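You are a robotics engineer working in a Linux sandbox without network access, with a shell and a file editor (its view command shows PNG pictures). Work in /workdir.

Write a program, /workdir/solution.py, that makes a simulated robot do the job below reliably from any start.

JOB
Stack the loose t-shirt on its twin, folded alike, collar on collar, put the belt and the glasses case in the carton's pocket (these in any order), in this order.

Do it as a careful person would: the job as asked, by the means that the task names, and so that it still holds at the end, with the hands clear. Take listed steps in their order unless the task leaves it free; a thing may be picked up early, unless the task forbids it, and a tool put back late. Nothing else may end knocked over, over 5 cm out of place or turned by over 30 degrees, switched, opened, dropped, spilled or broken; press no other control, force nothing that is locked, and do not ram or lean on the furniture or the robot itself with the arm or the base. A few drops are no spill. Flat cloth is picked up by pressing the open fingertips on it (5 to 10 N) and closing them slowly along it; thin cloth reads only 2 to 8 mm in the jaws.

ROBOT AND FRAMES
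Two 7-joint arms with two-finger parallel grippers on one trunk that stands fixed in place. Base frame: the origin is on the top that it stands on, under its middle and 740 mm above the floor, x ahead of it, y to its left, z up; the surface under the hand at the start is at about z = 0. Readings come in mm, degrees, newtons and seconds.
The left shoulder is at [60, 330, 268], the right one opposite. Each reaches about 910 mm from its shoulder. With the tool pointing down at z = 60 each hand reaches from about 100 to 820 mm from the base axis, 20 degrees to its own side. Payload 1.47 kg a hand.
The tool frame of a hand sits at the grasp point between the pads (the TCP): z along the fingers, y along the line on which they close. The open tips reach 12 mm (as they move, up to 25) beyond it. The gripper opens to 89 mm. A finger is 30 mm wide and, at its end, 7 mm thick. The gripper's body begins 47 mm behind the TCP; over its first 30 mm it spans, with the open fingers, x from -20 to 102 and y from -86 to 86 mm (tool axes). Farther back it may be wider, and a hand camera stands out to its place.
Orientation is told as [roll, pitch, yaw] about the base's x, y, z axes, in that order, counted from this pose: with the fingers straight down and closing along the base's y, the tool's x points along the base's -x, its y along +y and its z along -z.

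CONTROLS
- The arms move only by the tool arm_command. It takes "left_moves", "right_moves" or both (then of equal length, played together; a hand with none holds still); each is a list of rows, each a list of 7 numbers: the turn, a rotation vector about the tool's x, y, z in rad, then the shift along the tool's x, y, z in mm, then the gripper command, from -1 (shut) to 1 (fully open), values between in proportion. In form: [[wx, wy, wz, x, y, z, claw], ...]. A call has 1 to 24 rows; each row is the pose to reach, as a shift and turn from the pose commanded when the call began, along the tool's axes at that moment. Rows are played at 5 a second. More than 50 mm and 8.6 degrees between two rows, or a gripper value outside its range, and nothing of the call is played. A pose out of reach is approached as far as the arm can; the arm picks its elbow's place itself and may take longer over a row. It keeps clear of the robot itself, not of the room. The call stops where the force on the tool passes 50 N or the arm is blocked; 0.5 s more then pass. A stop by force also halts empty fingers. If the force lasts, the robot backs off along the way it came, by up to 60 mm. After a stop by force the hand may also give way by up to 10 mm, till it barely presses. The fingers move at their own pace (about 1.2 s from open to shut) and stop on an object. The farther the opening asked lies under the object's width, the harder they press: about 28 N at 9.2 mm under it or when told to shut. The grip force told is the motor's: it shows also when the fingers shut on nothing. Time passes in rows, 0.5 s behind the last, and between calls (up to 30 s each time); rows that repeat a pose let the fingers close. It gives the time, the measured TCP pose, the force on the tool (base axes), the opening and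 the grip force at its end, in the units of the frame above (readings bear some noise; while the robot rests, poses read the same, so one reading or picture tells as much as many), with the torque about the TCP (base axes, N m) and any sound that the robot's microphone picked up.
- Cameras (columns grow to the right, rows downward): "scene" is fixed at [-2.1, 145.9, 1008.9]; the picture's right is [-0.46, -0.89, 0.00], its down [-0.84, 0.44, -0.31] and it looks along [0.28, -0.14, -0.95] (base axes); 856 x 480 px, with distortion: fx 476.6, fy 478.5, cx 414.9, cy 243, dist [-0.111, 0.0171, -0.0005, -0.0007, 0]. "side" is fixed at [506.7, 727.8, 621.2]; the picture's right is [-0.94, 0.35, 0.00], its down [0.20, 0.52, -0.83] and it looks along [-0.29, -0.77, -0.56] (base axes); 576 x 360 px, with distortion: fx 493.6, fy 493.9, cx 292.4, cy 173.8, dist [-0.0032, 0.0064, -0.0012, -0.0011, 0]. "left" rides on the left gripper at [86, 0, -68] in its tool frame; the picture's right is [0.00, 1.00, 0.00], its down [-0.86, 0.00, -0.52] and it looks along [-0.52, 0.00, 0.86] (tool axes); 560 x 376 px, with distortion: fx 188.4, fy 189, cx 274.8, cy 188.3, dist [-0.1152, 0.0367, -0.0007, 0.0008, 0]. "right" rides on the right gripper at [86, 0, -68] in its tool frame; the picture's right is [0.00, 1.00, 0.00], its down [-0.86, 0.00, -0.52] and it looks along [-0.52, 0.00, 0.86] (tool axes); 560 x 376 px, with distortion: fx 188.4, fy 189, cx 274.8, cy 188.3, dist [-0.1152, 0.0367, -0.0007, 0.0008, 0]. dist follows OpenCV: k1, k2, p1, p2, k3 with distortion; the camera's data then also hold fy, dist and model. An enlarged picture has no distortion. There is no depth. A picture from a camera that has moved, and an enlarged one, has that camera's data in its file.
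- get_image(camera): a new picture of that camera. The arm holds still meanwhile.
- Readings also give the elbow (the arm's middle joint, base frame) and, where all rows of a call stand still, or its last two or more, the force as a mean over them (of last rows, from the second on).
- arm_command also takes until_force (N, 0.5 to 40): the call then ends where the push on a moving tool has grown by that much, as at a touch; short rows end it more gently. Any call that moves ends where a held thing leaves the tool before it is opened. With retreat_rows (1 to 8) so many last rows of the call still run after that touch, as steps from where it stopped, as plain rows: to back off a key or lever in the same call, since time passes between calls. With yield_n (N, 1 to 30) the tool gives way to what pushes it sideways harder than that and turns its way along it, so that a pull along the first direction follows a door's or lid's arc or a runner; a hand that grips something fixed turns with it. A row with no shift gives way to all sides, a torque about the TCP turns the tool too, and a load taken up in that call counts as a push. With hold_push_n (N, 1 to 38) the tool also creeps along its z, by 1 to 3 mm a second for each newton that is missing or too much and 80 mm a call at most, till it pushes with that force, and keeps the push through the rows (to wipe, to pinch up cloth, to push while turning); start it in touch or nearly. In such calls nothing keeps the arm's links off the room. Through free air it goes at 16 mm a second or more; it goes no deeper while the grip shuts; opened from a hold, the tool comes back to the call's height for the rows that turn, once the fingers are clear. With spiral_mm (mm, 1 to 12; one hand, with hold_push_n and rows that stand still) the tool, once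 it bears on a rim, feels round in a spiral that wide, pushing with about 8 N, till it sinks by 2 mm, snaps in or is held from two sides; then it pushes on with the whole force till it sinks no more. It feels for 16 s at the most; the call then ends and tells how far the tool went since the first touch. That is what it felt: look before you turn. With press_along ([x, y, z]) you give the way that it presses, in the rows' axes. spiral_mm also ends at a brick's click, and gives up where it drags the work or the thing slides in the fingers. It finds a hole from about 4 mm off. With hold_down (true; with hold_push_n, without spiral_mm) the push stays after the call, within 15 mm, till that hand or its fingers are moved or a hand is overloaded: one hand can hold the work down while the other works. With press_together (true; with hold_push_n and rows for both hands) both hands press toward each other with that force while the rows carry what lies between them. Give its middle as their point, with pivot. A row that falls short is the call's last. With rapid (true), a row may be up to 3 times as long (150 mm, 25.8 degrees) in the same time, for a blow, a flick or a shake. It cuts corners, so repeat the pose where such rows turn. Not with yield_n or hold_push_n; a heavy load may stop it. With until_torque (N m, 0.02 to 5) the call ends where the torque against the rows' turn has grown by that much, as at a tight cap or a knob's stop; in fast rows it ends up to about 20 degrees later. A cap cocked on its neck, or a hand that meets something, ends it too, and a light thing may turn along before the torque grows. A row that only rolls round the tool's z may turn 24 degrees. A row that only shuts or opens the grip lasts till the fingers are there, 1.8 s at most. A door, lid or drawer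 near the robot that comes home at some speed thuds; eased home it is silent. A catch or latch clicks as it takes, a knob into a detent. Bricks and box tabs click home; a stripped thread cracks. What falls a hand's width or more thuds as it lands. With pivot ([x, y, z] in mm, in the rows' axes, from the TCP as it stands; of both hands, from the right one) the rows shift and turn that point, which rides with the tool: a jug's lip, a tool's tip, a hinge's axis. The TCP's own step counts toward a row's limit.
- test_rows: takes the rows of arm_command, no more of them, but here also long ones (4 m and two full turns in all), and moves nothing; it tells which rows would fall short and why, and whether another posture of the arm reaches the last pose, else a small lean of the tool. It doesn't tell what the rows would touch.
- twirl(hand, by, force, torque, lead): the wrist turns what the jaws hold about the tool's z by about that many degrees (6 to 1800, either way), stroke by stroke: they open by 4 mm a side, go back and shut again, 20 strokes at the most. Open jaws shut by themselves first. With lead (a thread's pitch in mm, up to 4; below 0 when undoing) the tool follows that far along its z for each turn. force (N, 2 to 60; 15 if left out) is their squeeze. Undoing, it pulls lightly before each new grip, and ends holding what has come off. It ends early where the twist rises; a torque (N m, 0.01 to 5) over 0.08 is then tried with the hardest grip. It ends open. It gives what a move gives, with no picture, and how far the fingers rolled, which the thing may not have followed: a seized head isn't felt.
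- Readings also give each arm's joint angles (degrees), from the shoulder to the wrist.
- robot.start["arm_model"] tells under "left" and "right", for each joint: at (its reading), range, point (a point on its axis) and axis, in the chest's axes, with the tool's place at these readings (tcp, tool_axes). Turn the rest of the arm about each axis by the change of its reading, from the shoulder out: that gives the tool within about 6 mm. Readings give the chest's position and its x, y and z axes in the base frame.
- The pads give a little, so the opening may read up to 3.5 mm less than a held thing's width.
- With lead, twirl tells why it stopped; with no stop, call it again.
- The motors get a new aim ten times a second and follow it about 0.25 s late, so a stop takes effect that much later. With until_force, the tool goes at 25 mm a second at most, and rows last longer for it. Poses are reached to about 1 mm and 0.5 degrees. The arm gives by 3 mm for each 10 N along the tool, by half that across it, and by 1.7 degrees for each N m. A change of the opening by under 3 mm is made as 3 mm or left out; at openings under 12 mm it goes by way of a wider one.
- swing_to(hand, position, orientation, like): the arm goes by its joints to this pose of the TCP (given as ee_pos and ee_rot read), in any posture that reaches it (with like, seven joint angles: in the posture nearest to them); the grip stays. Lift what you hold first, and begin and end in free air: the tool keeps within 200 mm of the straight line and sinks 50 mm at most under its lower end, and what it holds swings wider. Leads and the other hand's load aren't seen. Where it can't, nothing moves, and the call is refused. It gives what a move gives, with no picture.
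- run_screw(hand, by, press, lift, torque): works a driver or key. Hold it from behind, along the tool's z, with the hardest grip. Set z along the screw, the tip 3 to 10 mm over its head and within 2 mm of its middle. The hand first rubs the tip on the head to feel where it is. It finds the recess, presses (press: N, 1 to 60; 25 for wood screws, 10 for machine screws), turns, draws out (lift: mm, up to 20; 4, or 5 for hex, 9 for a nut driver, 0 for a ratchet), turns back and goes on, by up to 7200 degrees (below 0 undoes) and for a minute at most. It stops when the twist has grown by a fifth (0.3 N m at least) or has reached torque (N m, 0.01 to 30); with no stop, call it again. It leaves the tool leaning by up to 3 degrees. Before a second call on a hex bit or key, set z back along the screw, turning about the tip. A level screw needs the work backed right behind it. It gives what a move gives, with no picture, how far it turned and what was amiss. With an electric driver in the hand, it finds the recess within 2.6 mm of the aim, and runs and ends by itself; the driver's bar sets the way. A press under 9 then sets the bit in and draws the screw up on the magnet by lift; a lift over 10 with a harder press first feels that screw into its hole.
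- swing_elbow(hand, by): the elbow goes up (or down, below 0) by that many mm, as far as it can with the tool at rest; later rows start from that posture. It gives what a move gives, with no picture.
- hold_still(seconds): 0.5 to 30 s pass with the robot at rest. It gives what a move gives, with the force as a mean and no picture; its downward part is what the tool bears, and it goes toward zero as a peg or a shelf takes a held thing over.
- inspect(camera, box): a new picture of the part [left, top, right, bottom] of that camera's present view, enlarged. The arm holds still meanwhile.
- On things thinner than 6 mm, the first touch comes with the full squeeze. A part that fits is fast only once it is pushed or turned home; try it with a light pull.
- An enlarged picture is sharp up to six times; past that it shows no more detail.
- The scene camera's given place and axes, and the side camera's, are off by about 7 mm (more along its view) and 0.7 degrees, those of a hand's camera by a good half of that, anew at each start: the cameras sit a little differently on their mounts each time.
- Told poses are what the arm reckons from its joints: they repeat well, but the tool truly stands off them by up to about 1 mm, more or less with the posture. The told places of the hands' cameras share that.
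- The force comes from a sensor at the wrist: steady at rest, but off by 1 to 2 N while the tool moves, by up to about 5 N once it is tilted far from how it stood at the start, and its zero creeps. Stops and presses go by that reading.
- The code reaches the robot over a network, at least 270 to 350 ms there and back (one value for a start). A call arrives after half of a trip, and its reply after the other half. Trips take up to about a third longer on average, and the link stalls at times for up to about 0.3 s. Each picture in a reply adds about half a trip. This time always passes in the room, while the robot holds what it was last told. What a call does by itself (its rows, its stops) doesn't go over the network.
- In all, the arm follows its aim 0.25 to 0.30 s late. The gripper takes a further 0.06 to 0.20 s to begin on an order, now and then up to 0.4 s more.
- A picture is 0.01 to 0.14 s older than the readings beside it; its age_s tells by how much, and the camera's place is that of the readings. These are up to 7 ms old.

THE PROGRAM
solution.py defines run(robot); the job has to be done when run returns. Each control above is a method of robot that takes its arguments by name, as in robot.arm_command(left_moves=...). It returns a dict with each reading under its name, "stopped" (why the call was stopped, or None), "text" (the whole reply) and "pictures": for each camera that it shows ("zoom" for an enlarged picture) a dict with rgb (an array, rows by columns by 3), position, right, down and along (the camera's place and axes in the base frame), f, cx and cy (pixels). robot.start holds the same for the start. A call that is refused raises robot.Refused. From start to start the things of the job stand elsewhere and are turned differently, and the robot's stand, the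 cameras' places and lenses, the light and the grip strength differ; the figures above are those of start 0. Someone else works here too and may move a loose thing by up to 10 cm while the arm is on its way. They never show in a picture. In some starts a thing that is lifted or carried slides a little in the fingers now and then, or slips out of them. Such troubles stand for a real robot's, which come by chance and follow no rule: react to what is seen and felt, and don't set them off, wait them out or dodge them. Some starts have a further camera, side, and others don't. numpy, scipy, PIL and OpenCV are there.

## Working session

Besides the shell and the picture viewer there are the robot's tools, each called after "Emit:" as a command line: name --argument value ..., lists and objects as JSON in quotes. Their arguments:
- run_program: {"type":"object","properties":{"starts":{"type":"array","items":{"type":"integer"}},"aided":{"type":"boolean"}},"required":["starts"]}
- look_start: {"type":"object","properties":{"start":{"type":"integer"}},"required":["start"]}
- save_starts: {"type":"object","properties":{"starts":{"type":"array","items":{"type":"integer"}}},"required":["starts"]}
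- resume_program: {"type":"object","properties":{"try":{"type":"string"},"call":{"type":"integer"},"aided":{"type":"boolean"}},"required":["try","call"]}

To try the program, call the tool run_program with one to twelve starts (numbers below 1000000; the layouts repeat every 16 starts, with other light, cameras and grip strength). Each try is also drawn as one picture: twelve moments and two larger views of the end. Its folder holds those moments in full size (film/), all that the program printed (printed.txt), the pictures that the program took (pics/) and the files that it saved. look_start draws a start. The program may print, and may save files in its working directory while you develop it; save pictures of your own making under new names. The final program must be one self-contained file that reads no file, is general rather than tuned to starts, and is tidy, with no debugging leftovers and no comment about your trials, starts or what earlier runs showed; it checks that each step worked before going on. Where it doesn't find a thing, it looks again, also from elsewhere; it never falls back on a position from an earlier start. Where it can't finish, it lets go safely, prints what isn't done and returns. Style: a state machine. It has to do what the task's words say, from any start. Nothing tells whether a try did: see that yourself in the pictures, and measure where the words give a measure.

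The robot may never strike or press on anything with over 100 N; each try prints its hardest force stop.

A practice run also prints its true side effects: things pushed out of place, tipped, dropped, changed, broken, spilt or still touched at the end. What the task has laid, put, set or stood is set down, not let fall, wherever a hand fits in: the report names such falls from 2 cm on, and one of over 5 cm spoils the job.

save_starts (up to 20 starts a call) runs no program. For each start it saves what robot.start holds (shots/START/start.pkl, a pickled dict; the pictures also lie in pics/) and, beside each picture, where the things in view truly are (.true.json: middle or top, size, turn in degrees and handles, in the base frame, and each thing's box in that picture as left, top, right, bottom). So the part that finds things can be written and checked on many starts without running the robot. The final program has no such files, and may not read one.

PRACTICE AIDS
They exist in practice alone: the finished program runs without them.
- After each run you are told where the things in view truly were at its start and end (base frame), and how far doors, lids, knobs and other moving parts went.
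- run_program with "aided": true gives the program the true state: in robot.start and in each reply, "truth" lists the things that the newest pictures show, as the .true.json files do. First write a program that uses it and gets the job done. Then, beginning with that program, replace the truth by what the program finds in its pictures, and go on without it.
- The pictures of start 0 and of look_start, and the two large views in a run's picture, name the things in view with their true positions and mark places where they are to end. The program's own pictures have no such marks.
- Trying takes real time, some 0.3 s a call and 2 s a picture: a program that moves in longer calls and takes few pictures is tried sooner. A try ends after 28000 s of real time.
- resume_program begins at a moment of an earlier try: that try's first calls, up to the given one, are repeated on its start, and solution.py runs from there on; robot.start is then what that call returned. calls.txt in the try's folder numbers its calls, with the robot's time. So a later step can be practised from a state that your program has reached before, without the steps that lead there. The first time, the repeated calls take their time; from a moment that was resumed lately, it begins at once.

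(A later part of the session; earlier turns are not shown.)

```bash
cd /workdir; cat dev/core.py; sed -n 300,324p dev/job.py
```

```text
from contextlib import suppress

import cv2
import numpy as np
from scipy.spatial.transform import Rotation

HANDS = ("left", "right")
SIDE = {"left": 1, "right": -1}
DOWN = np.diag([-1.0, 1.0, -1.0])
TIP = 25.0
GRIPPER = np.array([[102, 22, -72], [102, -22, -72], [102, 22, -115], [102, -22, -115],
                    [20, 70, -75], [20, -70, -75], [-20, 70, -75], [-20, -70, -75]])
WRIST_BEHIND, WRIST_RADIUS = 290, 58
CAMERA_AT = np.array([86.0, 0.0, -68.0])
CAMERA_AXES = np.array([[0, 1, 0], [-0.857, 0, -0.515], [-0.515, 0, 0.857]])


class Trouble(Exception):
    """A step did not go as planned."""


def heading(deg):
    return np.array([np.cos(np.radians(deg)), np.sin(np.radians(deg))])


def bearing(v):
    return float(np.degrees(np.arctan2(v[1], v[0])))


def wrap(deg, period=360):
    return (deg + period / 2) % period - period / 2


def norm(v):
    return float(np.linalg.norm(v))


def at(xy, z):
    return np.array([xy[0], xy[1], z], float)


def rotation(yaw, lean):
    tilt = Rotation.from_rotvec([lean[1], -lean[0], 0], degrees=True)
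    return (tilt * Rotation.from_euler("z", yaw, degrees=True)).as_matrix() @ DOWN


def turn_between(a, b):
    return float(np.degrees(np.arccos(np.clip((np.trace(a.T @ b) - 1) / 2, -1, 1))))


def bulk(turn):
    """How far the gripper and the wrist stand out beyond the fingertips, along the base's x."""
    return max((GRIPPER @ turn[0]).max(), WRIST_RADIUS - WRIST_BEHIND * turn[0, 2])


class Arms:
    """Moves the hands. A hand's state is [x, y, z of the shut fingertips, yaw, lean x, lean y, opening]."""

    def __init__(self, robot):
        self.robot = robot
        self.reply = robot.start
        self.shoulder = {h: np.array([60.0, 330.0 * SIDE[h], 268.0]) for h in HANDS}
        self.aim, self.state = {}, {}
        self.inner, self.wall = 165.0, np.inf
        for h in HANDS:
            opening = self.opening(h)
            self.state[h] = np.array([0, 0, 0, 0, 0, 0, opening if opening > 15 else 0.0])
            self.resync(h)

    def opening(self, h):
        return self.reply[h + "_opening"]

    def force(self, h):
        return np.array(self.reply[h + "_contact_force"], float)

    def measured(self, h):
        turn = Rotation.from_euler("xyz", self.reply[h + "_ee_rot"], degrees=True)
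        return np.array(self.reply[h + "_ee_pos"], float), turn.as_matrix() @ DOWN

    def tip(self, h):
        return self.state[h][:3].copy()

    def azimuth(self, h, xy):
        return bearing(np.asarray(xy)[:2] - self.shoulder[h][:2])

    def unwound(self, h, xy, yaw):
        """The yaw counted so that the wrist gets there without passing its end stop."""
        back = self.azimuth(h, xy) + 180 * SIDE[h]
        return back + wrap(yaw - back)

    def lean(self, h, tip, yaw, wish=(0, 0)):
        """The lean nearest to the wished one that keeps the wrist in reach and the hand off the wall."""
        wish, outward = np.asarray(wish, float), heading(self.azimuth(h, tip))
        aside = wish - (wish @ outward) * outward
        length = 272 * np.cos(np.radians(norm(aside)))
        t = np.radians(np.arange(-40, 60.1, 0.25))
        flat = norm(tip[:2] - self.shoulder[h][:2]) - length * np.sin(t) - 76 * np.cos(t)
        span = np.hypot(np.hypot(flat, 272 * np.sin(np.radians(norm(aside)))),
                        tip[2] + length * np.cos(t) - 76 * np.sin(t) - self.shoulder[h][2])
        miss = np.maximum(span - 628, 0) + np.maximum(self.inner - flat, 0)
        lean = aside + np.degrees(t[np.argmin(miss + np.abs(t - np.radians(wish @ outward)))]) * outward
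        while lean[0] < 45 and tip[0] + bulk(rotation(yaw, lean)) > self.wall - 8:
            lean[0] += 0.5
        return lean

    def pose(self, h, state):
        turn = rotation(state[3], self.lean(h, state[:3], state[3], state[4:6]))
        return state[:3] - TIP * turn[:, 2], turn

    def resync(self, h):
        place, turn = self.aim[h] = self.measured(h)
        tip, z = place + TIP * turn[:, 2], turn[:, 2]
        lean = np.degrees(np.arccos(np.clip(-z[2], -1, 1))) * heading(bearing(z))
        upright = rotation(0, lean).T @ turn
        self.state[h][:6] = [*tip, self.unwound(h, tip, -bearing(upright[:, 0])), *lean]

    def rejoin(self, h):
        """A stop may leave the hand leaning as its state cannot tell; this turns it back about its tips."""
        *row, claw = self.moves({h: [self.state[h]]})[h + "_moves"][0]
        count = int(max(norm(row[:3]) / 0.05, norm(row[3:]) / 10))
        if count:
            rows = [[v * (i + 1) / count for v in row] + [claw] for i in range(count)]
            self.reply = self.robot.arm_command(**{h + "_moves": rows})
            self.resync(h)

    def grip_pose(self, h, xy, closing):
        """Yaw and lean for a pinch: near the wished line of closing, with both fingertips equally low."""
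        outward = self.azimuth(h, xy) + 180
        options = [(abs(off) + 2 * abs(tilt) + 0.02 * abs(wrap(yaw - outward)), yaw, tilt)
                   for off in range(-90, 90, 6) for yaw in (closing + 90 + off, closing - 90 + off)
                   for tilt in range(-56, 17, 4) if abs(wrap(yaw - outward)) < 150]
        for _, yaw, tilt in sorted(options):
            wish = tilt * heading(yaw)
            if all(norm(self.lean(h, at(xy + shift * heading(yaw + 90), 0), yaw, wish) - wish) < 0.4
                   for shift in (-12, 12)):
                return yaw, wish
        raise Trouble("a place is out of the %s hand's reach" % h)

    def goal(self, h, last, tip=None, yaw=None, lean=None, opening=None):
        state = last.copy()
        if tip is not None:
            state[:3] = tip
        if yaw is not None:
            state[3] = self.unwound(h, state[:2], yaw)
        if lean is not None:
            state[4:6] = lean
        if opening is not None:
            state[6] = opening
        return state

    def plan(self, paths, step):
        """Rows of states for each hand, through the way points (dicts for goal)."""
        now = {h: self.state[h] for h in paths}
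        rows = {h: [] for h in paths}
        for points in zip(*paths.values()):
            then = {h: self.goal(h, now[h], **p) for h, p in zip(paths, points)}
            count = max(1, *(int(np.ceil(max(norm((then[h] - now[h])[:3]) / step,
                                             norm((then[h] - now[h])[3:6]) / 8))) for h in paths))
            while True:
                leg = {h: np.linspace(now[h], then[h], count + 1) for h in paths}
                if all(self.smooth(h, leg[h]) for h in paths):
                    break
                count += 1
            for h in paths:
                rows[h] += list(leg[h][1:])
            now = then
        return rows

    def smooth(self, h, states):
        poses = [self.pose(h, s) for s in states]
        return all(norm(b[0] - a[0]) < 48 and turn_between(a[1], b[1]) < 8.2 for a, b in zip(poses, poses[1:]))

    def moves(self, rows):
        moves = {}
        for h, states in rows.items():
            origin, axes = self.aim[h]
            moves[h + "_moves"] = []
            for state in states:
                place, turn = self.pose(h, state)
                row = [*Rotation.from_matrix(axes.T @ turn).as_rotvec(), *(axes.T @ (place - origin)),
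                       np.clip(state[6] / 44.4 - 1, -1, 1)]
                moves[h + "_moves"].append([float(v) for v in row])
        return moves

    def play(self, rows, **options):
        self.reply = self.robot.arm_command(**self.moves(rows), **options)
        for h, states in rows.items():
            self.state[h] = states[-1].copy()
            self.aim[h] = self.pose(h, states[-1])

    def arrived(self, h):
        place, turn = self.measured(h)
        return norm(place - self.aim[h][0]) < 9 and turn_between(turn, self.aim[h][1]) < 4

    def move(self, paths, step=45):
        rows = self.plan(paths, step)
        count = len(next(iter(rows.values())))
        for part in np.array_split(np.arange(count), -(-count // 24)):
            self.play({h: [rows[h][i] for i in part] for h in rows})
            if self.reply["stopped"] or not all(self.arrived(h) for h in rows):
                for h in rows:
                    self.resync(h)
                raise Trouble("a move ended early (%s)" % (self.reply["stopped"] or "out of reach"))

    def go(self, h, tip=None, step=45, **rest):
        self.move({h: [dict(tip=tip, **rest)]}, step)

    def can(self, paths):
        rows = self.plan(paths, 45)
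        picks = np.unique(np.linspace(0, len(next(iter(rows.values()))) - 1, 24).round().astype(int))
        reply = self.robot.test_rows(**self.moves({h: [rows[h][i] for i in picks] for h in rows}))
        return "fall short" not in reply["text"]

    def feel_down(self, h, z, force=5):
        """Lowers the hand to z or to a touch, and tells the height that it came to."""
        step = max(8, (self.tip(h)[2] - z) / 16)
        self.play(self.plan({h: [dict(tip=at(self.tip(h), z))]}, step), until_force=force)
        self.resync(h)
        return self.tip(h)[2]

    def swing(self, h, tip, yaw, lean=(0, 0)):
        """Goes there by the joints, into the plain posture with the elbow up."""
        state = self.goal(h, self.state[h], tip, yaw, lean)
        place, turn = self.pose(h, state)
        azimuth = SIDE[h] * self.azimuth(h, tip)
        like = [-azimuth, 0, 0, 100, 0, 80, SIDE[h] * float(state[3]) - azimuth - 180]
        angles = Rotation.from_matrix(turn @ DOWN).as_euler("xyz", degrees=True)
        self.reply = self.robot.swing_to(hand=h, position=place.tolist(), orientation=angles.tolist(), like=like)
        self.state[h], self.aim[h] = state, (place, turn)
        if self.reply["stopped"] or not self.arrived(h):
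            self.resync(h)
            raise Trouble("a swing ended early")

    def rise(self, hands, z):
        for _ in range(3):
            hands = [h for h in hands if self.tip(h)[2] < z - 5]
            if not hands:
                return
            with suppress(Trouble):
                self.move({h: [dict(tip=at(self.tip(h), z))] for h in hands})
        raise Trouble("a hand cannot rise")

    def straighten(self, h):
        """Brings an arm whose elbow has wandered back to the plain posture."""
        angles = self.reply[h + "_joint angles"]
        if abs(angles[2]) > 50 or abs(angles[4]) > 70:
            self.swing(h, self.tip(h), self.state[h][3], self.state[h][4:6])

    def holds_cloth(self, h, least=0.9):
        return self.state[h][6] < 1 and self.opening(h) > least

    def pinch(self, grips, opening, push=7, top=3, least=0.9):
        """Pinches up cloth. grips: hand -> (place, yaw, lean, side of the finger that stays put or None)."""
        for wider in (0, 8, 16):
            self.pinch_once(grips, opening + wider, push + wider / 8, top)
            grips = {h: grip for h, grip in grips.items() if not self.holds_cloth(h, least if wider < 16 else 0.9)}
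            if not grips:
                return
            self.let_go(grips, opening, 30)
        raise Trouble("the fingers caught no cloth")

    def pinch_once(self, grips, opening, push, top):
        start = {h: at(xy + 9 * np.sin(np.radians(lean)), top + 6 + 9 * np.sin(np.radians(norm(lean))))
                 for h, (xy, yaw, lean, still) in grips.items()}
        self.move({h: [dict(tip=at(start[h], np.clip(self.tip(h)[2], 40, 115)), yaw=grips[h][1], lean=grips[h][2],
                            opening=opening), dict(tip=start[h])] for h in grips})
        rows = {}
        for h, (xy, yaw, lean, still) in grips.items():
            across = heading(yaw + 90)
            shift = 0 * across if still is None else across * np.sign(across @ still) * opening / 2
            parts = [0, 0, 0, 0, 0, 0.17, 0.33, 0.5, 0.67, 0.83, 1, 1, 1]
            rows[h] = [self.goal(h, self.state[h], start[h] + at(shift * p + across * 0.3 * (i % 2), 0),
                                 opening=opening * (1 - p)) for i, p in enumerate(parts)]
        self.play(rows, hold_push_n=push)
        if self.reply["stopped"]:
            for h in grips:
                self.resync(h)
            self.let_go(grips, opening, 30)
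            return
        for h in grips:
            place, turn = self.aim[h]
            sunk = (self.measured(h)[0] - place - 0.8 * self.force(h)) @ turn[:, 2]
            self.aim[h] = (place + sunk * turn[:, 2], turn)
            self.state[h][:3] += sunk * turn[:, 2]

    def carry(self, paths, step=45):
        self.move(paths, step)
        if not all(self.holds_cloth(h) for h in paths):
            raise Trouble("the cloth slipped out")

    def let_go(self, hands, opening=26, rise=70):
        self.move({h: [dict(opening=opening)] * 2 for h in hands})
        self.move({h: [dict(tip=self.tip(h) + [0, 0, up]) for up in (20, rise)] for h in hands})

    def slide_off(self, hands, way, opening, run, up):
        """Opens the hands and draws them off the way that the cloth is to lie."""
        self.move({h: [dict(opening=opening), dict(tip=self.tip(h) + at(way * run, up)),
                       dict(tip=self.tip(h) + at(way * (run + 14), 80))] for h in hands}, 20)


def project(camera, points):
    p = np.atleast_2d(points) - camera["position"]
    depth = np.maximum(p @ camera["along"], 1e-3)
    x, y = p @ camera["right"] / depth, p @ camera["down"] / depth
    if "dist" in camera:
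        k1, k2, p1, p2, k3 = camera["dist"]
        r = np.minimum(x * x + y * y, 3.0)
        x, y = x * k + 2 * p1 * x * y + p2 * (r + 2 * x * x), y * k + p1 * (r + 2 * y * y) + 2 * p2 * x * y
    return np.stack([camera["f"] * x + camera["cx"], camera.get("fy", camera["f"]) * y + camera["cy"]], -1)
    def fold_side(self, side, holds, bed=None):
        """Folds one side over; with bed, draws the shirt there first. holds: hand -> (distance from the hem, crease)."""
        arms, body = self.arms, self.shirt
        place = {h: body.point(-back, side * min(body.edge(back, side) - 11, 200)) for h, (back, _) in holds.items()}
        grip = {h: arms.grip_pose(h, place[h], body.angle + 90) for h in HANDS}
        arms.move({h: [dict(tip=at(place[h] - (20, 0), 170), yaw=grip[h][0], lean=(0, 0))] for h in HANDS})
        self.stage = "flat"
        arms.pinch({h: (place[h], *grip[h], -side * body.left) for h in HANDS}, 34)
        held = {h: body.local(arms.tip(h)) for h in HANDS}
        if bed:
            drawn = {h: bed.point(*held[h]) - side * bed.left * 22 for h in HANDS}
            arms.carry({h: [dict(tip=at(arms.tip(h), 23), lean=(0, 0)),
                            dict(tip=at((arms.tip(h)[:2] + drawn[h]) / 2, 58)),
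                            dict(tip=at(drawn[h], 58), yaw=grip[h][0] + bed.angle - body.angle)] for h in HANDS}, 20)
            body = Frame(bed.point(0, -side * 14), bed.angle)
        paths = {}
        for h, (_, crease) in holds.items():
            start, end = body.point(*held[h]), body.point(held[h][0], side * (2 * crease + 20) - held[h][1])
            lean = grip[h][1] * (bed is None)
            height, last = max(0.8 * (abs(held[h][1]) - crease), 0 if bed else 40), TUNE["lz"] + 0.2 * norm(lean)
            paths[h] = [dict(tip=at(start + (end - start) * (1 - np.cos(np.pi * p)) / 2, height * np.sin(np.pi * p) + 5 + (last - 5) * p),
                             lean=lean - side * body.left * TUNE["lead"] * p) for p in np.arange(4 if bed else 1, 9) / 8]
        arms.carry(paths, 25)
        self.shirt_at, self.shirt_angle = body.point(-215, 0), body.angle
        arms.slide_off(HANDS, -side * body.left, 26, 42, 0)
```

```bash
cd /workdir; cat dev/see.py dev/dbg2.py dev/build.sh dev/sum.py dev/sheet.py; ls runs | tail -30
```

```text
class Frame:
    """A place and a heading on the table; local coordinates are (ahead, to the left)."""

    def __init__(self, origin, angle):
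        self.origin, self.angle = np.array(origin[:2], float), float(angle)
        self.ahead, self.left = heading(angle), heading(angle + 90)

    def point(self, ahead, left):
        return self.origin + ahead * self.ahead + left * self.left

    def local(self, points):
        return (np.asarray(points)[..., :2] - self.origin) @ np.stack([self.ahead, self.left], -1)


class Box(Frame):
    """The smallest rectangle round some points, headed as near to the given angle as it can be."""

    def __init__(self, points, angle=0):
        tilt = cv2.minAreaRect(np.asarray(points, np.float32))[2]
        super().__init__((0, 0), angle + wrap(tilt - angle, 90))
        local = self.local(points)
        self.origin = self.point(*(local.min(0) + local.max(0)) / 2)
        self.size = np.ptp(local, axis=0)
        self.outline = points

    def gap(self, points):
        """How far points lie outside of the rectangle; below 0 inside."""
        over = np.abs(self.local(points)) - self.size / 2
        return np.linalg.norm(np.maximum(over, 0), axis=-1) + np.minimum(over.max(-1), 0)


def area(outline):
    return cv2.contourArea(outline.astype(np.float32))


def disc(size):
    return cv2.getStructuringElement(cv2.MORPH_ELLIPSE, (size, size))


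def table_colour(rgb):
    rgb = cv2.GaussianBlur(rgb.astype(np.float32), (0, 0), 1).reshape(-1, 3)
    pale = rgb[(np.ptp(rgb, axis=1) < 0.3 * rgb.max(1)) & (rgb.max(1) < 250)]
    return np.median(pale[pale.sum(1) >= np.median(pale.sum(1))], axis=0)


class Plan:
    """A picture redrawn as the level plane at height z seen from above, a pixel to the millimetre."""

    def __init__(self, camera, white, middle, half, z):
        rows, columns = (np.arange(-h, h + 1) + int(m) for m, h in zip(middle, half))
        self.xy = np.stack(np.meshgrid(rows, columns, indexing="ij"), -1).astype(float)
        points = np.insert(self.xy.reshape(-1, 2), 2, z, axis=1)
        pixels = project(camera, points).astype(np.float32).reshape(self.xy.shape)
        self.seen = ((pixels > 1) & (pixels < np.array(camera["rgb"].shape[1::-1]) - 2)).all(-1)
        rgb = cv2.remap(camera["rgb"], pixels, None, cv2.INTER_LINEAR).astype(np.float32)
        r, g, b = np.moveaxis(cv2.GaussianBlur(rgb, (0, 0), 1) / white, -1, 0)
        self.light = (r + g + b) / 3
        red, yellow = (r - g) / (r + g + 0.02), (g - b) / (g + b + 0.02)
        self.shirt = (yellow > 0.3) & (red > 0) & (red < 0.3)
        self.card = (red > 0.06) & (red < 0.2) & (yellow > 0.8 * red) & (yellow < 0.3)
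        self.sail = (red > 0.32) & (self.light > 0.25)
        self.teal = (red < -0.15) & (yellow < 0.01) & (yellow > 0.35 * red)
        self.leather = (red > 0.06) & (red < 0.25) & (yellow > 0.1 * red) & (yellow < 0.75 * red)
        self.coloured = (np.hypot(red, yellow) > 0.06) & (self.light > 0.15)

    def outlines(self, mask, least, join=1, trim=3):
        """Outlines of the mask's patches, largest first, with gaps joined and narrow spurs trimmed."""
        mask = cv2.morphologyEx(mask.astype(np.uint8), cv2.MORPH_CLOSE, disc(join))
        cv2.drawContours(mask, cv2.findContours(mask, cv2.RETR_EXTERNAL, cv2.CHAIN_APPROX_NONE)[0], -1, 1, -1)
        mask = cv2.morphologyEx(mask, cv2.MORPH_OPEN, disc(trim))
        found = [self.xy[c[:, 0, 1], c[:, 0, 0]]
                 for c in cv2.findContours(mask, cv2.RETR_EXTERNAL, cv2.CHAIN_APPROX_NONE)[0]]
        return sorted((c for c in found if area(c) > least), key=area, reverse=True)

    def pixels(self, points):
        index = np.round(points - self.xy[0, 0]).astype(int)
        return tuple(np.clip(index, 0, np.array(self.seen.shape) - 1).T)

    def whole(self, outline):
        inner = cv2.erode(self.seen.astype(np.uint8), disc(9), borderValue=0)
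        return bool(inner[self.pixels(outline)].all())

    def within(self, outline):
        corners = np.round(outline - self.xy[0, 0]).astype(np.int32)[:, ::-1]
        return cv2.fillPoly(np.zeros(self.seen.shape, np.uint8), [corners], 1) > 0


def find_carton(plan):
    """Cloth may hang over the carton, and small things may stand against it."""
    for outline in plan.outlines(plan.card | plan.shirt, 60000, join=5, trim=61):
        card = plan.card & (cv2.dilate(plan.within(outline).astype(np.uint8), disc(5)) > 0)
        parts = plan.outlines(card, 1500, trim=9)
        if parts:
            box = Box(np.vstack(parts))
            if np.abs(box.size - CARTON).max() < 30 and plan.whole(box.outline):
                return box


def find_wall(plan):
    """The wall behind the table meets it in a dark line."""
    light = np.percentile(plan.light, 70, axis=1).astype(np.float32)[:, None]
    dip = cv2.morphologyEx(light, cv2.MORPH_BLACKHAT, np.ones((61, 1), np.uint8))
    return plan.xy[np.argmax(dip), 0, 0] - 10 if dip.max() > 0.04 else plan.xy[-1, 0, 0]


def find_case(plan):
    for outline in plan.outlines(plan.teal, 2500, join=7, trim=9):
        box = Box(outline)
        if box.size[1] > box.size[0]:
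            box = Box(outline, box.angle + 90)
        if 100 < box.size[0] < 170 and 30 < box.size[1] < 85:
            return box


def find_belt(plan):
    for outline in plan.outlines(plan.leather, 1200, join=13, trim=21):
        box = Box(outline)
        if box.size.min() > 38 and box.size.max() < 90:
            return box

import time, pickle, os, sys
def LOG(*a):
    with open('log.txt','a') as f: print(*[np.round(x,1).tolist() if isinstance(x,(np.ndarray,np.floating,float)) else x for x in a],file=f)
def startno(): return int(os.getcwd().split('start')[-1].split('_')[0])
class Spy:
    def __init__(s,robot):
        s.r=robot; s.start=robot.start; s.Refused=robot.Refused; s.n=0; s.last=robot.start; s.tag=''; s.job=None
    def __getattr__(s,name):
        def call(**kw):
            t0=time.time(); r=getattr(s.r,name)(**kw); s.n+=1
            if name in('get_image','inspect'):
                p=dict(next(iter(r['pictures'].values()))); p['truth']=r.get('truth'); p['cam']=kw['camera']; p['white']=s.job.eye.white; p['bias']=s.job.eye.bias.copy(); p['yaw']=s.job.arms.state['left'][3]
                fr=sys._getframe(); names=[]
                while fr: names.append(fr.f_code.co_name); fr=fr.f_back
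                st=names[names.index('run')-1]
                f='p%03d_%s'%(s.n,s.tag or st); s.tag=''; pickle.dump(p,open(f+'.pkl','wb'))
                want=[np.array(t[k]).astype(int).tolist() for t in r.get('truth') or [] if 'neck' in t and st in('read_shirt','check_stack') for k in('own_corners','neck','corners','top_z')]
                want+=[(t['name'][:4],t['centre'],t['yaw'],t['tilt']) for t in r.get('truth') or [] if t['name'] in ('belt','glasses case') and st in('find_thing','grasp','stow','check_pocket')]
                LOG(s.n,'pic',f,str(want).replace(', ',',').replace('.0',''))
            elif name=='test_rows': LOG(s.n,name,r['text'][:300])
            else:
                s.last=r
                hs=[h for h in HANDS if h+'_moves' in kw or kw.get('hand')==h]
                extra=[l[:200] for l in r['text'].split('\n') if not l.startswith(('left_','right_','chest','time')) and 'joints allow' not in l]
                LOG(s.n,'push' if 'hold_push_n' in kw else name[:5],'t=%.0f'%r['time_s'],*[f"{h[0]}{np.round(r[h+'_ee_pos']).astype(int).tolist()} F{np.round(r[h+'_contact_force']).astype(int).tolist()} o{r[h+'_opening']} j{np.round(r[h+'_joint angles']).astype(int).tolist()}".replace(', ',',') for h in hs],*extra)
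            return r
        return call
def SNAP(job,h,tag):
    if tag in SNAPS: job.robot.tag=tag; job.robot.inspect(camera=h,box=[150,130,410,330])
def side_view(job,tag):
    c=job.twin_frame().origin
    job.eye.go(c+(20,-260),yaw=90,lean=-15,height=230); job.robot.tag=tag; job.eye.close(c,(150,130),40)
def AFTER(job): side_view(job,'side1'); return TUNE.get('stop')
SNAPS='g'
def run(robot):
    try:
        TUNE.update(VARIANT(startno())); LOG(TUNE)
        spy=Spy(robot); spy.job=J=Job(spy)
        if TUNE.get('things'):
            def skip(): J.stacked=True; return J.find_thing
            J.read_shirt=skip
        J.run()
    except Exception as e:
        import traceback; LOG(traceback.format_exc()); print('EXC',repr(e))
cd /workdir; cat dev/core.py dev/see.py dev/job.py dev/dbg2.py dev/var.py > solution.py; python3 -m pyflakes solution.py 2>/dev/null || python3 -c "import solution"
import sys,re,glob
run=sys.argv[1]
S=eval(open(sorted(glob.glob(f'runs/{run}_*'))[0]+'/solution.py').read().split('STARTS=')[1].split('\n')[0])
for s in S:
    L=open(f'runs/{run}_start{s}/log.txt').read()
    print(s,re.findall(r'stack over (.*)',L)[-1:],'top',re.findall(r'pic p\d+_check_stack .*,(\d+)\]\n',L),' '.join(a+'x'+b for a,b in re.findall(r'shirt \w+ .* L (\d+).* W (\d+)',L)[2:]),re.findall(r'first fold at (.*)',L),re.findall(r'TROUBLE.*',L))
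# sheet.py run what out : what = state whose preceding picture is shown (last one), or 'final' / 'side'
import sys,glob,re,os,subprocess
run,what,out=sys.argv[1:4]; crop=sys.argv[4] if len(sys.argv)>4 else '0.25'
exec(open('/workdir/runs/'+sorted(os.path.basename(d) for d in glob.glob(f'/workdir/runs/{run}_*'))[0]+'/solution.py').read().split('STARTS=')[1].split('\n')[0].join(['S=','']))
L=[]
for s in S:
    d=f'runs/{run}_start{s}'
    if not os.path.exists(d): continue
    last=None; pick=None
    for l in open(d+'/log.txt'):
        m=re.match(r'\d+ pic (\S+)',l)
        if m:
            if m[1][5:]==what: pick=m[1]
            if 'read_shirt' in m[1] or what in('pat',): last=m[1]
        if l.startswith('== '+what) and what not in('check_stack',): pick=last
    if pick: L.append(f'{d}/{pick}.pkl')
subprocess.run(['python3','dev/raw.py',out,'6','300',crop]+L)
020_start218
020_start219
020_start220
020_start221
020_start222
020_start223
021_start224
021_start225
021_start226
021_start227
021_start228
021_start229
021_start230
021_start231
021_start232
021_start233
021_start234
021_start235
022_start236
022_start237
022_start240
022_start241
022_start242
022_start243
022_start244
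022_start245
022_start246
022_start247
022_start248
022_start251
```

```bash
cd /workdir; cat dev/raw.py; ls runs/022_start240; python3 dev/sum.py 022; L=""; for s in 240 241 243 242 244 245; do L="$L $(ls runs/022_start$s/p*_check_stack.pkl | head -1)"; done; for s in 240 241 243 242 244 245; do L="$L $(ls runs/022_start$s/p*_side1.pkl | head -1)"; done;  python3 dev/raw.py v/a.png 6 320 0.1 $L
```

```text
# raw.py out cols width crop files.pkl
import pickle,cv2,sys,numpy as np
a=sys.argv; cols=int(a[2]); W=int(a[3]); cr=float(a[4]); ims=[]
for f in a[5:]:
    im=pickle.load(open(f,'rb'))['rgb'][...,::-1] if f.endswith('pkl') else cv2.imread(f)
    h,w=im.shape[:2]; im=im[:,int(w*cr):w-int(w*cr)]; im=np.clip(im*(150/np.percentile(im,80)),0,255).astype(np.uint8)
    k=W/im.shape[1]; im=cv2.resize(im,None,fx=k,fy=k,interpolation=cv2.INTER_AREA)[:,:W]; im=np.pad(im,((0,0),(0,W-im.shape[1]),(0,0)))
    cv2.putText(im,f.replace('runs/','').replace('start','')[:-4],(3,12),0,.45,(0,255,0),1); ims.append(im)
H=max(i.shape[0] for i in ims); ims=[np.pad(i,((0,H-i.shape[0]),(0,0),(0,0))) for i in ims]
while len(ims)%cols: ims.append(ims[0]*0)
cv2.imwrite(a[1],np.vstack([np.hstack(ims[i:i+cols]) for i in range(0,len(ims),cols)]))
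calls.txt
film
film.png
log.txt
p003_survey.pkl
p005_survey.pkl
p007_calibrate.pkl
p009_calibrate.pkl
p011_calibrate.pkl
p013_find_room.pkl
p015_find_room.pkl
p017_read_shirt.pkl
p030_read_shirt.pkl
p041_read_shirt.pkl
p050_read_shirt.pkl
p058_read_shirt.pkl
p060_fetch_carton.pkl
p068_half.pkl
p073_check_stack.pkl
p101_check_stack.pkl
p103_side1.pkl
pics
printed.txt
solution.py
240 ['[[24.7, 11.1], [-7.4, 3.1]] sail [21.6, 1.1] 643 0.9'] top ['71', '66'] 430x322 431x264 435x189 ['[91.9, 96.6]'] []
241 ['[[11.4, -4.2], [-6.4, 34.1]] sail [18.5, -9.3] 757 0.9'] top ['73', '72'] 441x327 440x260 441x194 441x194 ['[98.7, 99.1]'] []
242 ['[[22.3, 9.0], [-7.8, -1.7]] sail [20.0, 0.7] 697 0.9'] top ['59', '59'] 430x318 429x264 432x185 ['[99.8, 96.4]'] []
243 ['[[-3.4, 6.6], [-7.0, 1.7]] sail [9.9, 2.1] 723 0.9'] top ['72', '64'] 429x321 431x260 435x187 ['[91.9, 92.5]'] []
244 ['[[21.4, 11.8], [-7.6, 14.1]] sail [22.1, -1.3] 794 0.9'] top ['59', '56'] 428x316 432x261 433x191 ['[102.1, 92.6]'] []
245 ['[[13.1, 7.8], [-7.7, -2.6]] sail [15.8, 5.4] 633 0.9'] top ['61', '57'] 430x317 436x260 436x191 ['[96.4, 88.8]'] []
246 ['[[9.3, 24.6], [-3.1, 26.2]] sail [16.5, -1.8] 764 0.8'] top ['79', '78'] 429x317 435x264 435x187 ['[109.9, 96.0]'] []
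247 ['[[18.8, 24.3], [-7.3, 12.7]] sail [20.3, 5.5] 652 0.8'] top ['78', '61'] 429x320 441x260 432x190 ['[101.3, 88.1]'] []
248 ['[[17.3, 1.8], [-7.9, -0.4]] sail [12.2, 4.0] 655 0.8'] top ['78', '65'] 431x322 429x258 430x185 433x186 ['[100.1, 97.5]'] ['TROUBLE a move ended early (out of reach)']
236 ['[[12.9, 22.2], [-2.5, 7.2]] sail [15.2, 1.4] 656 0.8'] top ['77', '56'] 432x322 435x259 437x191 ['[96.7, 88.4]'] []
237 ['[[16.5, 29.0], [-0.1, 12.6]] sail [14.8, 5.9] 704 0.9'] top ['65', '60'] 431x317 437x259 437x193 ['[98.0, 88.5]'] []
251 ['[[2.4, 0.3], [-7.2, 18.5]] sail [15.1, 3.2] 782 0.9'] top ['72', '68'] 432x323 433x264 433x188 434x189 ['[108.2, 100.6]'] ['TROUBLE a move ended early (out of reach)']
```

View /workdir/v/a.png

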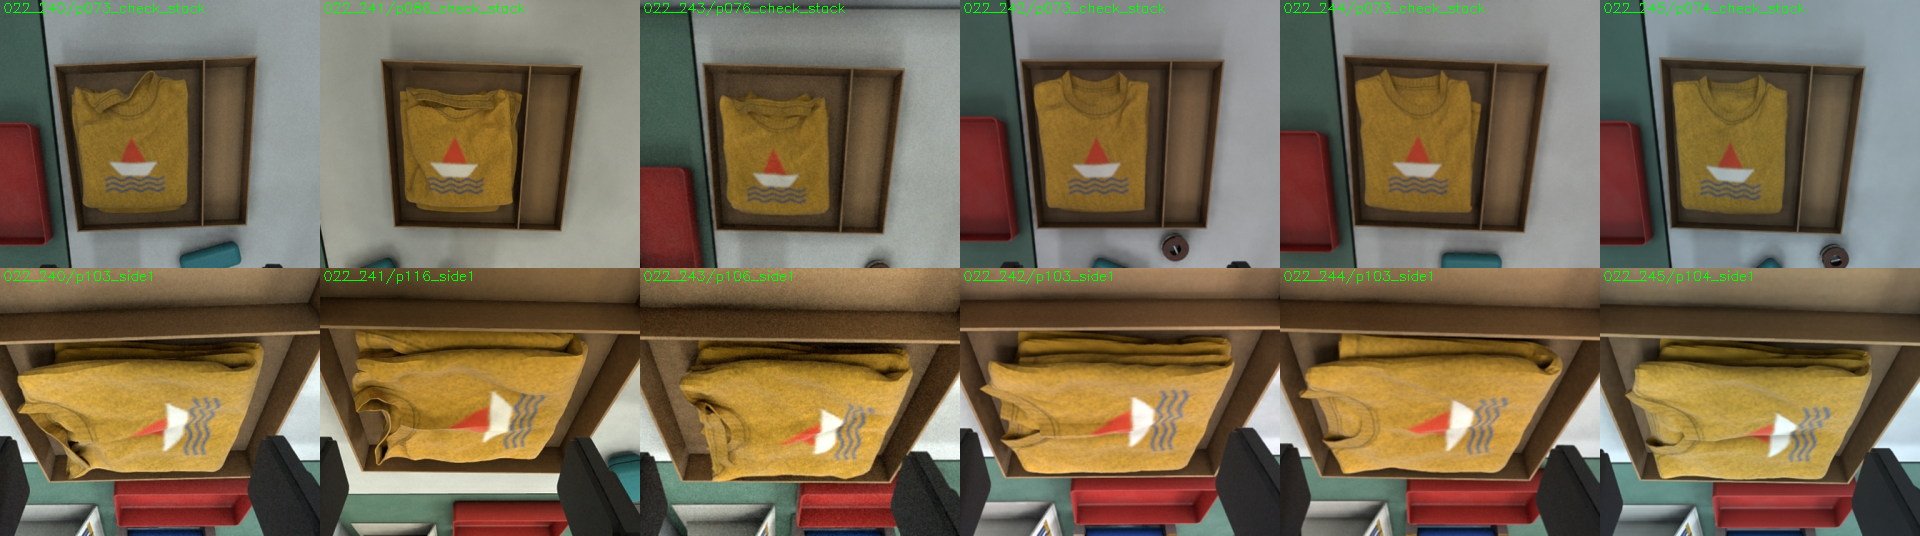

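```bash
cd /workdir; grep -n -A12 "== fold_second" runs/022_start248/log.txt | cut -c1-420 | head -16; grep -A22 "== lay_strip" runs/022_start242/log.txt | cut -c1-330; cat dev/mock2.py | head -70
```

```text
69:== fold_second_side
70-neck [-430.5, -17.0]
71-first fold at [100.1, 97.5]
72-51 arm_c t=138 l[272,242,195] F[0,0,0] o87.9 j[44,-50,-19,160,-15,72,35] r[583,174,197] F[0,0,1] o26.3 j[-114,-59,128,50,45,76,24]
73-52 arm_c t=140 l[291,242,34] F[0,0,0] o34.4 j[44,-19,-30,173,-23,25,34] r[601,178,38] F[0,0,0] o34.4 j[-110,-72,129,57,44,56,26]
74-53 push t=144 l[292,225,27] F[-2,3,12] o4.5 j[48,-15,-30,172,-19,22,35] r[607,163,29] F[0,2,6] o2.5 j[-109,-72,129,61,45,53,24]
75-54 arm_c t=148 l[285,69,46] F[0,0,0] o4.5 j[95,-7,-47,162,38,12,9] r[604,95,41] F[0,0,1] o2.5 j[-107,-74,122,60,35,66,27]
76-55 arm_c t=150 l[283,41,46] F[0,0,0] o26.3 j[100,-2,-47,158,47,14,6] r[602,53,41] F[0,0,0] o26.3 j[-103,-70,120,73,37,61,21] left hand out of reach, approached as far as the arm can: row 4 (row 4: the arm would meet the other arm; short by 13.0 mm and 0.0 degrees)
77-TROUBLE a move ended early (out of reach)
78-56 arm_c t=151 l[283,40,56] F[0,0,0] o26.3 j[97,-6,-46,159,36,13,15] left hand out of reach, approached as far as the arm can: row 1 (row 1: the arm would meet the other arm; short by 26.0 mm and 0.0 degrees)
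79-57 arm_c t=152 l[284,41,56] F[0,0,0] o26.3 j[97,-6,-46,159,36,13,15] left hand out of reach, approached as far as the arm can: row 1 (row 1: the arm would meet the other arm; short by 34.0 mm and 0.0 degrees)
80-58 arm_c t=153 l[284,41,56] F[0,0,0] o26.3 j[97,-6,-46,159,36,13,15] left hand out of reach, approached as far as the arm can: row 1 (row 1: the arm would meet the other arm; short by 34.0 mm and 0.0 degrees)
81-59 arm_c t=155 r[601,54,193] F[0,1,0] o26.3 j[-104,-59,115,65,30,76,20]
== lay_strip
66 arm_c t=179 l[529,346,484] F[0,-1,0] o5.3 j[-32,9,36,65,-5,108,92] r[519,204,479] F[-1,1,-1] o5.0 j[28,32,40,50,-26,70,149]
67 arm_c t=183 l[315,346,257] F[0,0,0] o5.3 j[-33,-50,22,149,17,79,68] r[315,214,257] F[0,0,0] o5.0 j[36,31,41,78,-20,79,167]
68 pic p068_half []
69 arm_c t=187 l[462,346,82] F[0,-1,0] o5.0 j[-39,-5,39,156,14,13,77] r[461,215,82] F[0,1,1] o5.0 j[38,47,27,80,-41,54,170]
70 arm_c t=190 l[535,346,163] F[0,0,0] o28.1 j[-41,-4,39,138,6,30,84] r[536,215,162] F[0,1,0] o27.7 j[38,52,28,57,-37,68,157]
71 arm_c t=193 l[459,406,258] F[0,0,0] o28.1 j[-48,-16,33,126,10,68,71] r[459,154,257] F[0,0,0] o27.7 j[27,37,38,67,-22,83,152]
== check_stack
72 arm_c t=197 l[368,236,396] F[0,0,0] o88.1 j[-15,-45,21,128,14,80,2] r[380,-469,328] F[0,0,0] o27.7 j[-13,-26,-8,125,-4,80,-20]
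73 pic p073_check_stack [[[534,326,33],[519,273,37],[468,265,35],[475,338,34]],[547,277,24],[[333,193,37],[539,194,51],[536,376,46],[335,370,41]],59]
stack over [[17.8, 13.0], [-7.3, -2.7]] sail [18.8, 1.7] 898 0.9
== pat
74 arm_c t=200 l[484,280,139] F[0,0,0] o88.1 j[-24,-1,30,134,1,47,6]
75 arm_c t=202 l[483,281,74] F[0,0,0] o88.1 j[-23,8,29,137,-6,36,11]
76 arm_c t=205 l[484,280,48] F[-1,0,5] o87.5 j[-21,12,27,138,-11,32,14] stopped in row 5 (left hand): the force on the tool changed by as much as was asked; the commanded pose now lies on the row's line, as far along as the tool got
77 arm_c t=207 l[484,281,103] F[0,0,0] o86.1 j[-23,3,29,136,-2,41,8]
78 arm_c t=208 l[443,280,68] F[0,0,0] o86.1 j[-22,2,30,146,-1,33,8]
79 arm_c t=210 l[444,280,48] F[-1,0,4] o86.5 j[-22,5,28,146,-6,29,12] stopped in row 5 (left hand): the force on the tool changed by as much as was asked; the commanded pose now lies on the row's line, as far along as the tool got
80 arm_c t=212 l[442,280,103] F[0,0,0] o86.1 j[-21,-5,29,145,4,40,5]
81 arm_c t=213 l[472,280,69] F[0,0,0] o27.1 j[-22,6,28,140,-5,34,11]
82 arm_c t=215 l[473,280,60] F[-1,0,4] o23.8 j[-21,8,28,140,-6,33,12] stopped in row 3 (left hand): the force on the tool changed by as much as was asked; the commanded pose now lies on the row's line, as far along as the tool got
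83 arm_c t=216 l[472,280,103] F[0,0,0] o23.8 j[-22,1,29,139,0,40,7]
84 arm_c t=217 l[443,280,68] F[0,0,0] o23.8 j[-21,1,28,146,-1,33,8]
import sys,os,pickle,numpy as np,cv2
from scipy.spatial.transform import Rotation as R
n=int(sys.argv[1]); os.makedirs('/tmp/m/x_start%d'%n,exist_ok=True); os.chdir('/tmp/m/x_start%d'%n); open('log.txt','w')
sys.path.insert(0,'/workdir'); import solution as S
D=np.diag([-1.,1,-1]); off=300 if n%16 in(8,11) else 0
def rect(c,a,l,w): F=S.Frame(c,a); return [F.point(i*l/2,j*w/2) for i,j in((1,1),(1,-1),(-1,-1),(-1,1))]
class M:
    class Refused(Exception): pass
    def __init__(s):
        s.start=pickle.load(open('/workdir/shots/%d/start.pkl'%(n%16),'rb'))
        s.r={k:v for k,v in s.start.items() if k not in('pictures','truth','arm_model')}; s.r['text']=''; s.r['stopped']=None
        s.shirt=[np.array(p)+(500,-100+off) for p in[(90,-80),(80,50),(-30,110),(-85,70),(-80,-60)]]; s.C=np.array([440.,230+off]); s.case=((200,150+off),20); s.belt=(100,160+off); s.done=set(); s.job=None
    def state(s):
        f=sys._getframe(); N=[]
        while f:
            N.append(f.f_code.co_name)
            if f.f_code.co_name=='run' and 'self' in f.f_locals: s.job=f.f_locals['self']
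            f=f.f_back
        return N
    def arm_command(s,**kw):
        N=s.state(); j=s.job
        for h in('left','right'):
            m=kw.get(h+'_moves')
            if not m: continue
            m=np.array(m); assert len(m)<=24
            z=np.vstack([np.zeros(7),m]); assert np.linalg.norm(np.diff(z[:,3:6],axis=0),axis=1).max()<50
            A=R.from_euler('xyz',s.r[h+'_ee_rot'],degrees=True).as_matrix()@D
            s.r[h+'_ee_pos']=(np.array(s.r[h+'_ee_pos'])+A@m[-1,3:6]-(A[:,2]*kw.get('hold_push_n',0)*0)).tolist()
            s.r[h+'_ee_rot']=R.from_matrix(A@R.from_rotvec(m[-1,:3]).as_matrix()@D).as_euler('xyz',degrees=True).tolist()
            s.r[h+'_opening']=round(max(52 if 'grasp' in N or 'stow' in N else 3,(m[-1,6]+1)*44.4),1); s.r[h+'_contact_force']=[0,-1 if h=='left' else 1,0]
        def sh(c,a,l,r,L=435): F=S.Frame(c,a); s.shirt=[F.point(*p) for p in[(0,l),(0,-r),(-270,-r),(-290,-r-(40 if r>150 else 0)),(-400,-r-(40 if r>150 else 0)),(-L,-50),(-L,50),(-400,l+(40 if l>150 else 0)),(-290,l+(40 if l>150 else 0)),(-270,l)]]
        if 'spread' in N: s.shirt=[np.array(p)+(0,j.lane) for p in[(580,150),(530,-160),(350,-170),(290,-220),(310,230),(360,180)]]
        if 'flatten' in N: a=np.clip(-j.lane/10,-20,20); sh((600,j.lane+4.4*a),a,159,159)
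        if 'fold_first_side' in N: sh((635,j.line),0,*[95,159][::j.side])
        if 'fold_second_side' in N: sh((635,j.line),0,92,90)
        if 'fold_in_half' in N: s.shirt=rect((535,j.line),0,200,182); s.sail=(500,j.line)
        if 'stack' in N or 'lay_strip' in N: s.shirt=None
        if 'slide_carton' in N and 'let_go' in N: s.C=np.array(s.r['left_ee_pos'][:2])+(0,160)
        if 'stow' in N:
            if j.kind.name=='belt': s.belt=s.C+(-68,-119)
            else: s.case=(s.C+(62,-119),0)
        s.r['time_s']+=len(kw.get('right_moves') or kw.get('left_moves'))*.2+.9
        return dict(s.r)
    def test_rows(s,**k): return dict(text='every row is in reach')
    def swing_to(s,hand,position,orientation,like=None):
        s.r[hand+'_ee_pos']=position; s.r[hand+'_ee_rot']=orientation; return dict(s.r)
    def hold_still(s,**k): return dict(s.r)
    def draw(s,f,W,H):
        A=R.from_euler('xyz',s.r['left_ee_rot'],degrees=True).as_matrix()@D; ax=S.CAMERA_AXES@A.T
        c=dict(position=np.array(s.r['left_ee_pos'])+A@S.CAMERA_AT,right=ax[0],down=ax[1],along=ax[2],f=f,cx=W/2,cy=H/2)
        im=np.full((H,W,3),150,np.uint8)
        def poly(P,z,col): cv2.fillPoly(im,[(S.project(c,[S.at(p,z) for p in P])*16).astype(np.int32)],col,shift=4)
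        poly(rect(s.C,0,281,324),45,(100,77,56)); poly(rect(s.C+(0,42),0,219,181),20,(140,100,33)); poly(rect((340,-565+off),0,316,190),25,(55,68,62))
        if s.shirt is not None: poly(s.shirt,4,(140,100,33))
        poly(rect(s.C+(-20,42),0,30,30),20,(170,45,30)); s.shirt is not None and hasattr(s,'sail') and poly(rect(s.sail,0,30,30),20,(170,45,30))
        poly(rect(*s.case,125,50),22,(55,100,106)); poly([np.array(s.belt)+27*S.heading(a) for a in range(0,360,20)],15,(70,54,49))
        return dict(c,rgb=im)
    def inspect(s,camera,box): assert box[2]>box[0] and box[3]>box[1]; return dict(s.r,pictures={'zoom':s.draw(400,1190,800)})
    def get_image(s,camera): return dict(s.r,pictures={camera:s.draw(188,560,376)})
S.Arms.arrived=lambda s,h:True
S.run(M()); L=open('log.txt').readlines()
print(' '.join(l[3:].strip() for l in L if l.startswith('==')),len(L)); print(''.join([l for l in L if l.startswith(('TROUBLE','room'))]+L[-int(os.environ.get('N',2)):])[:3000])
```

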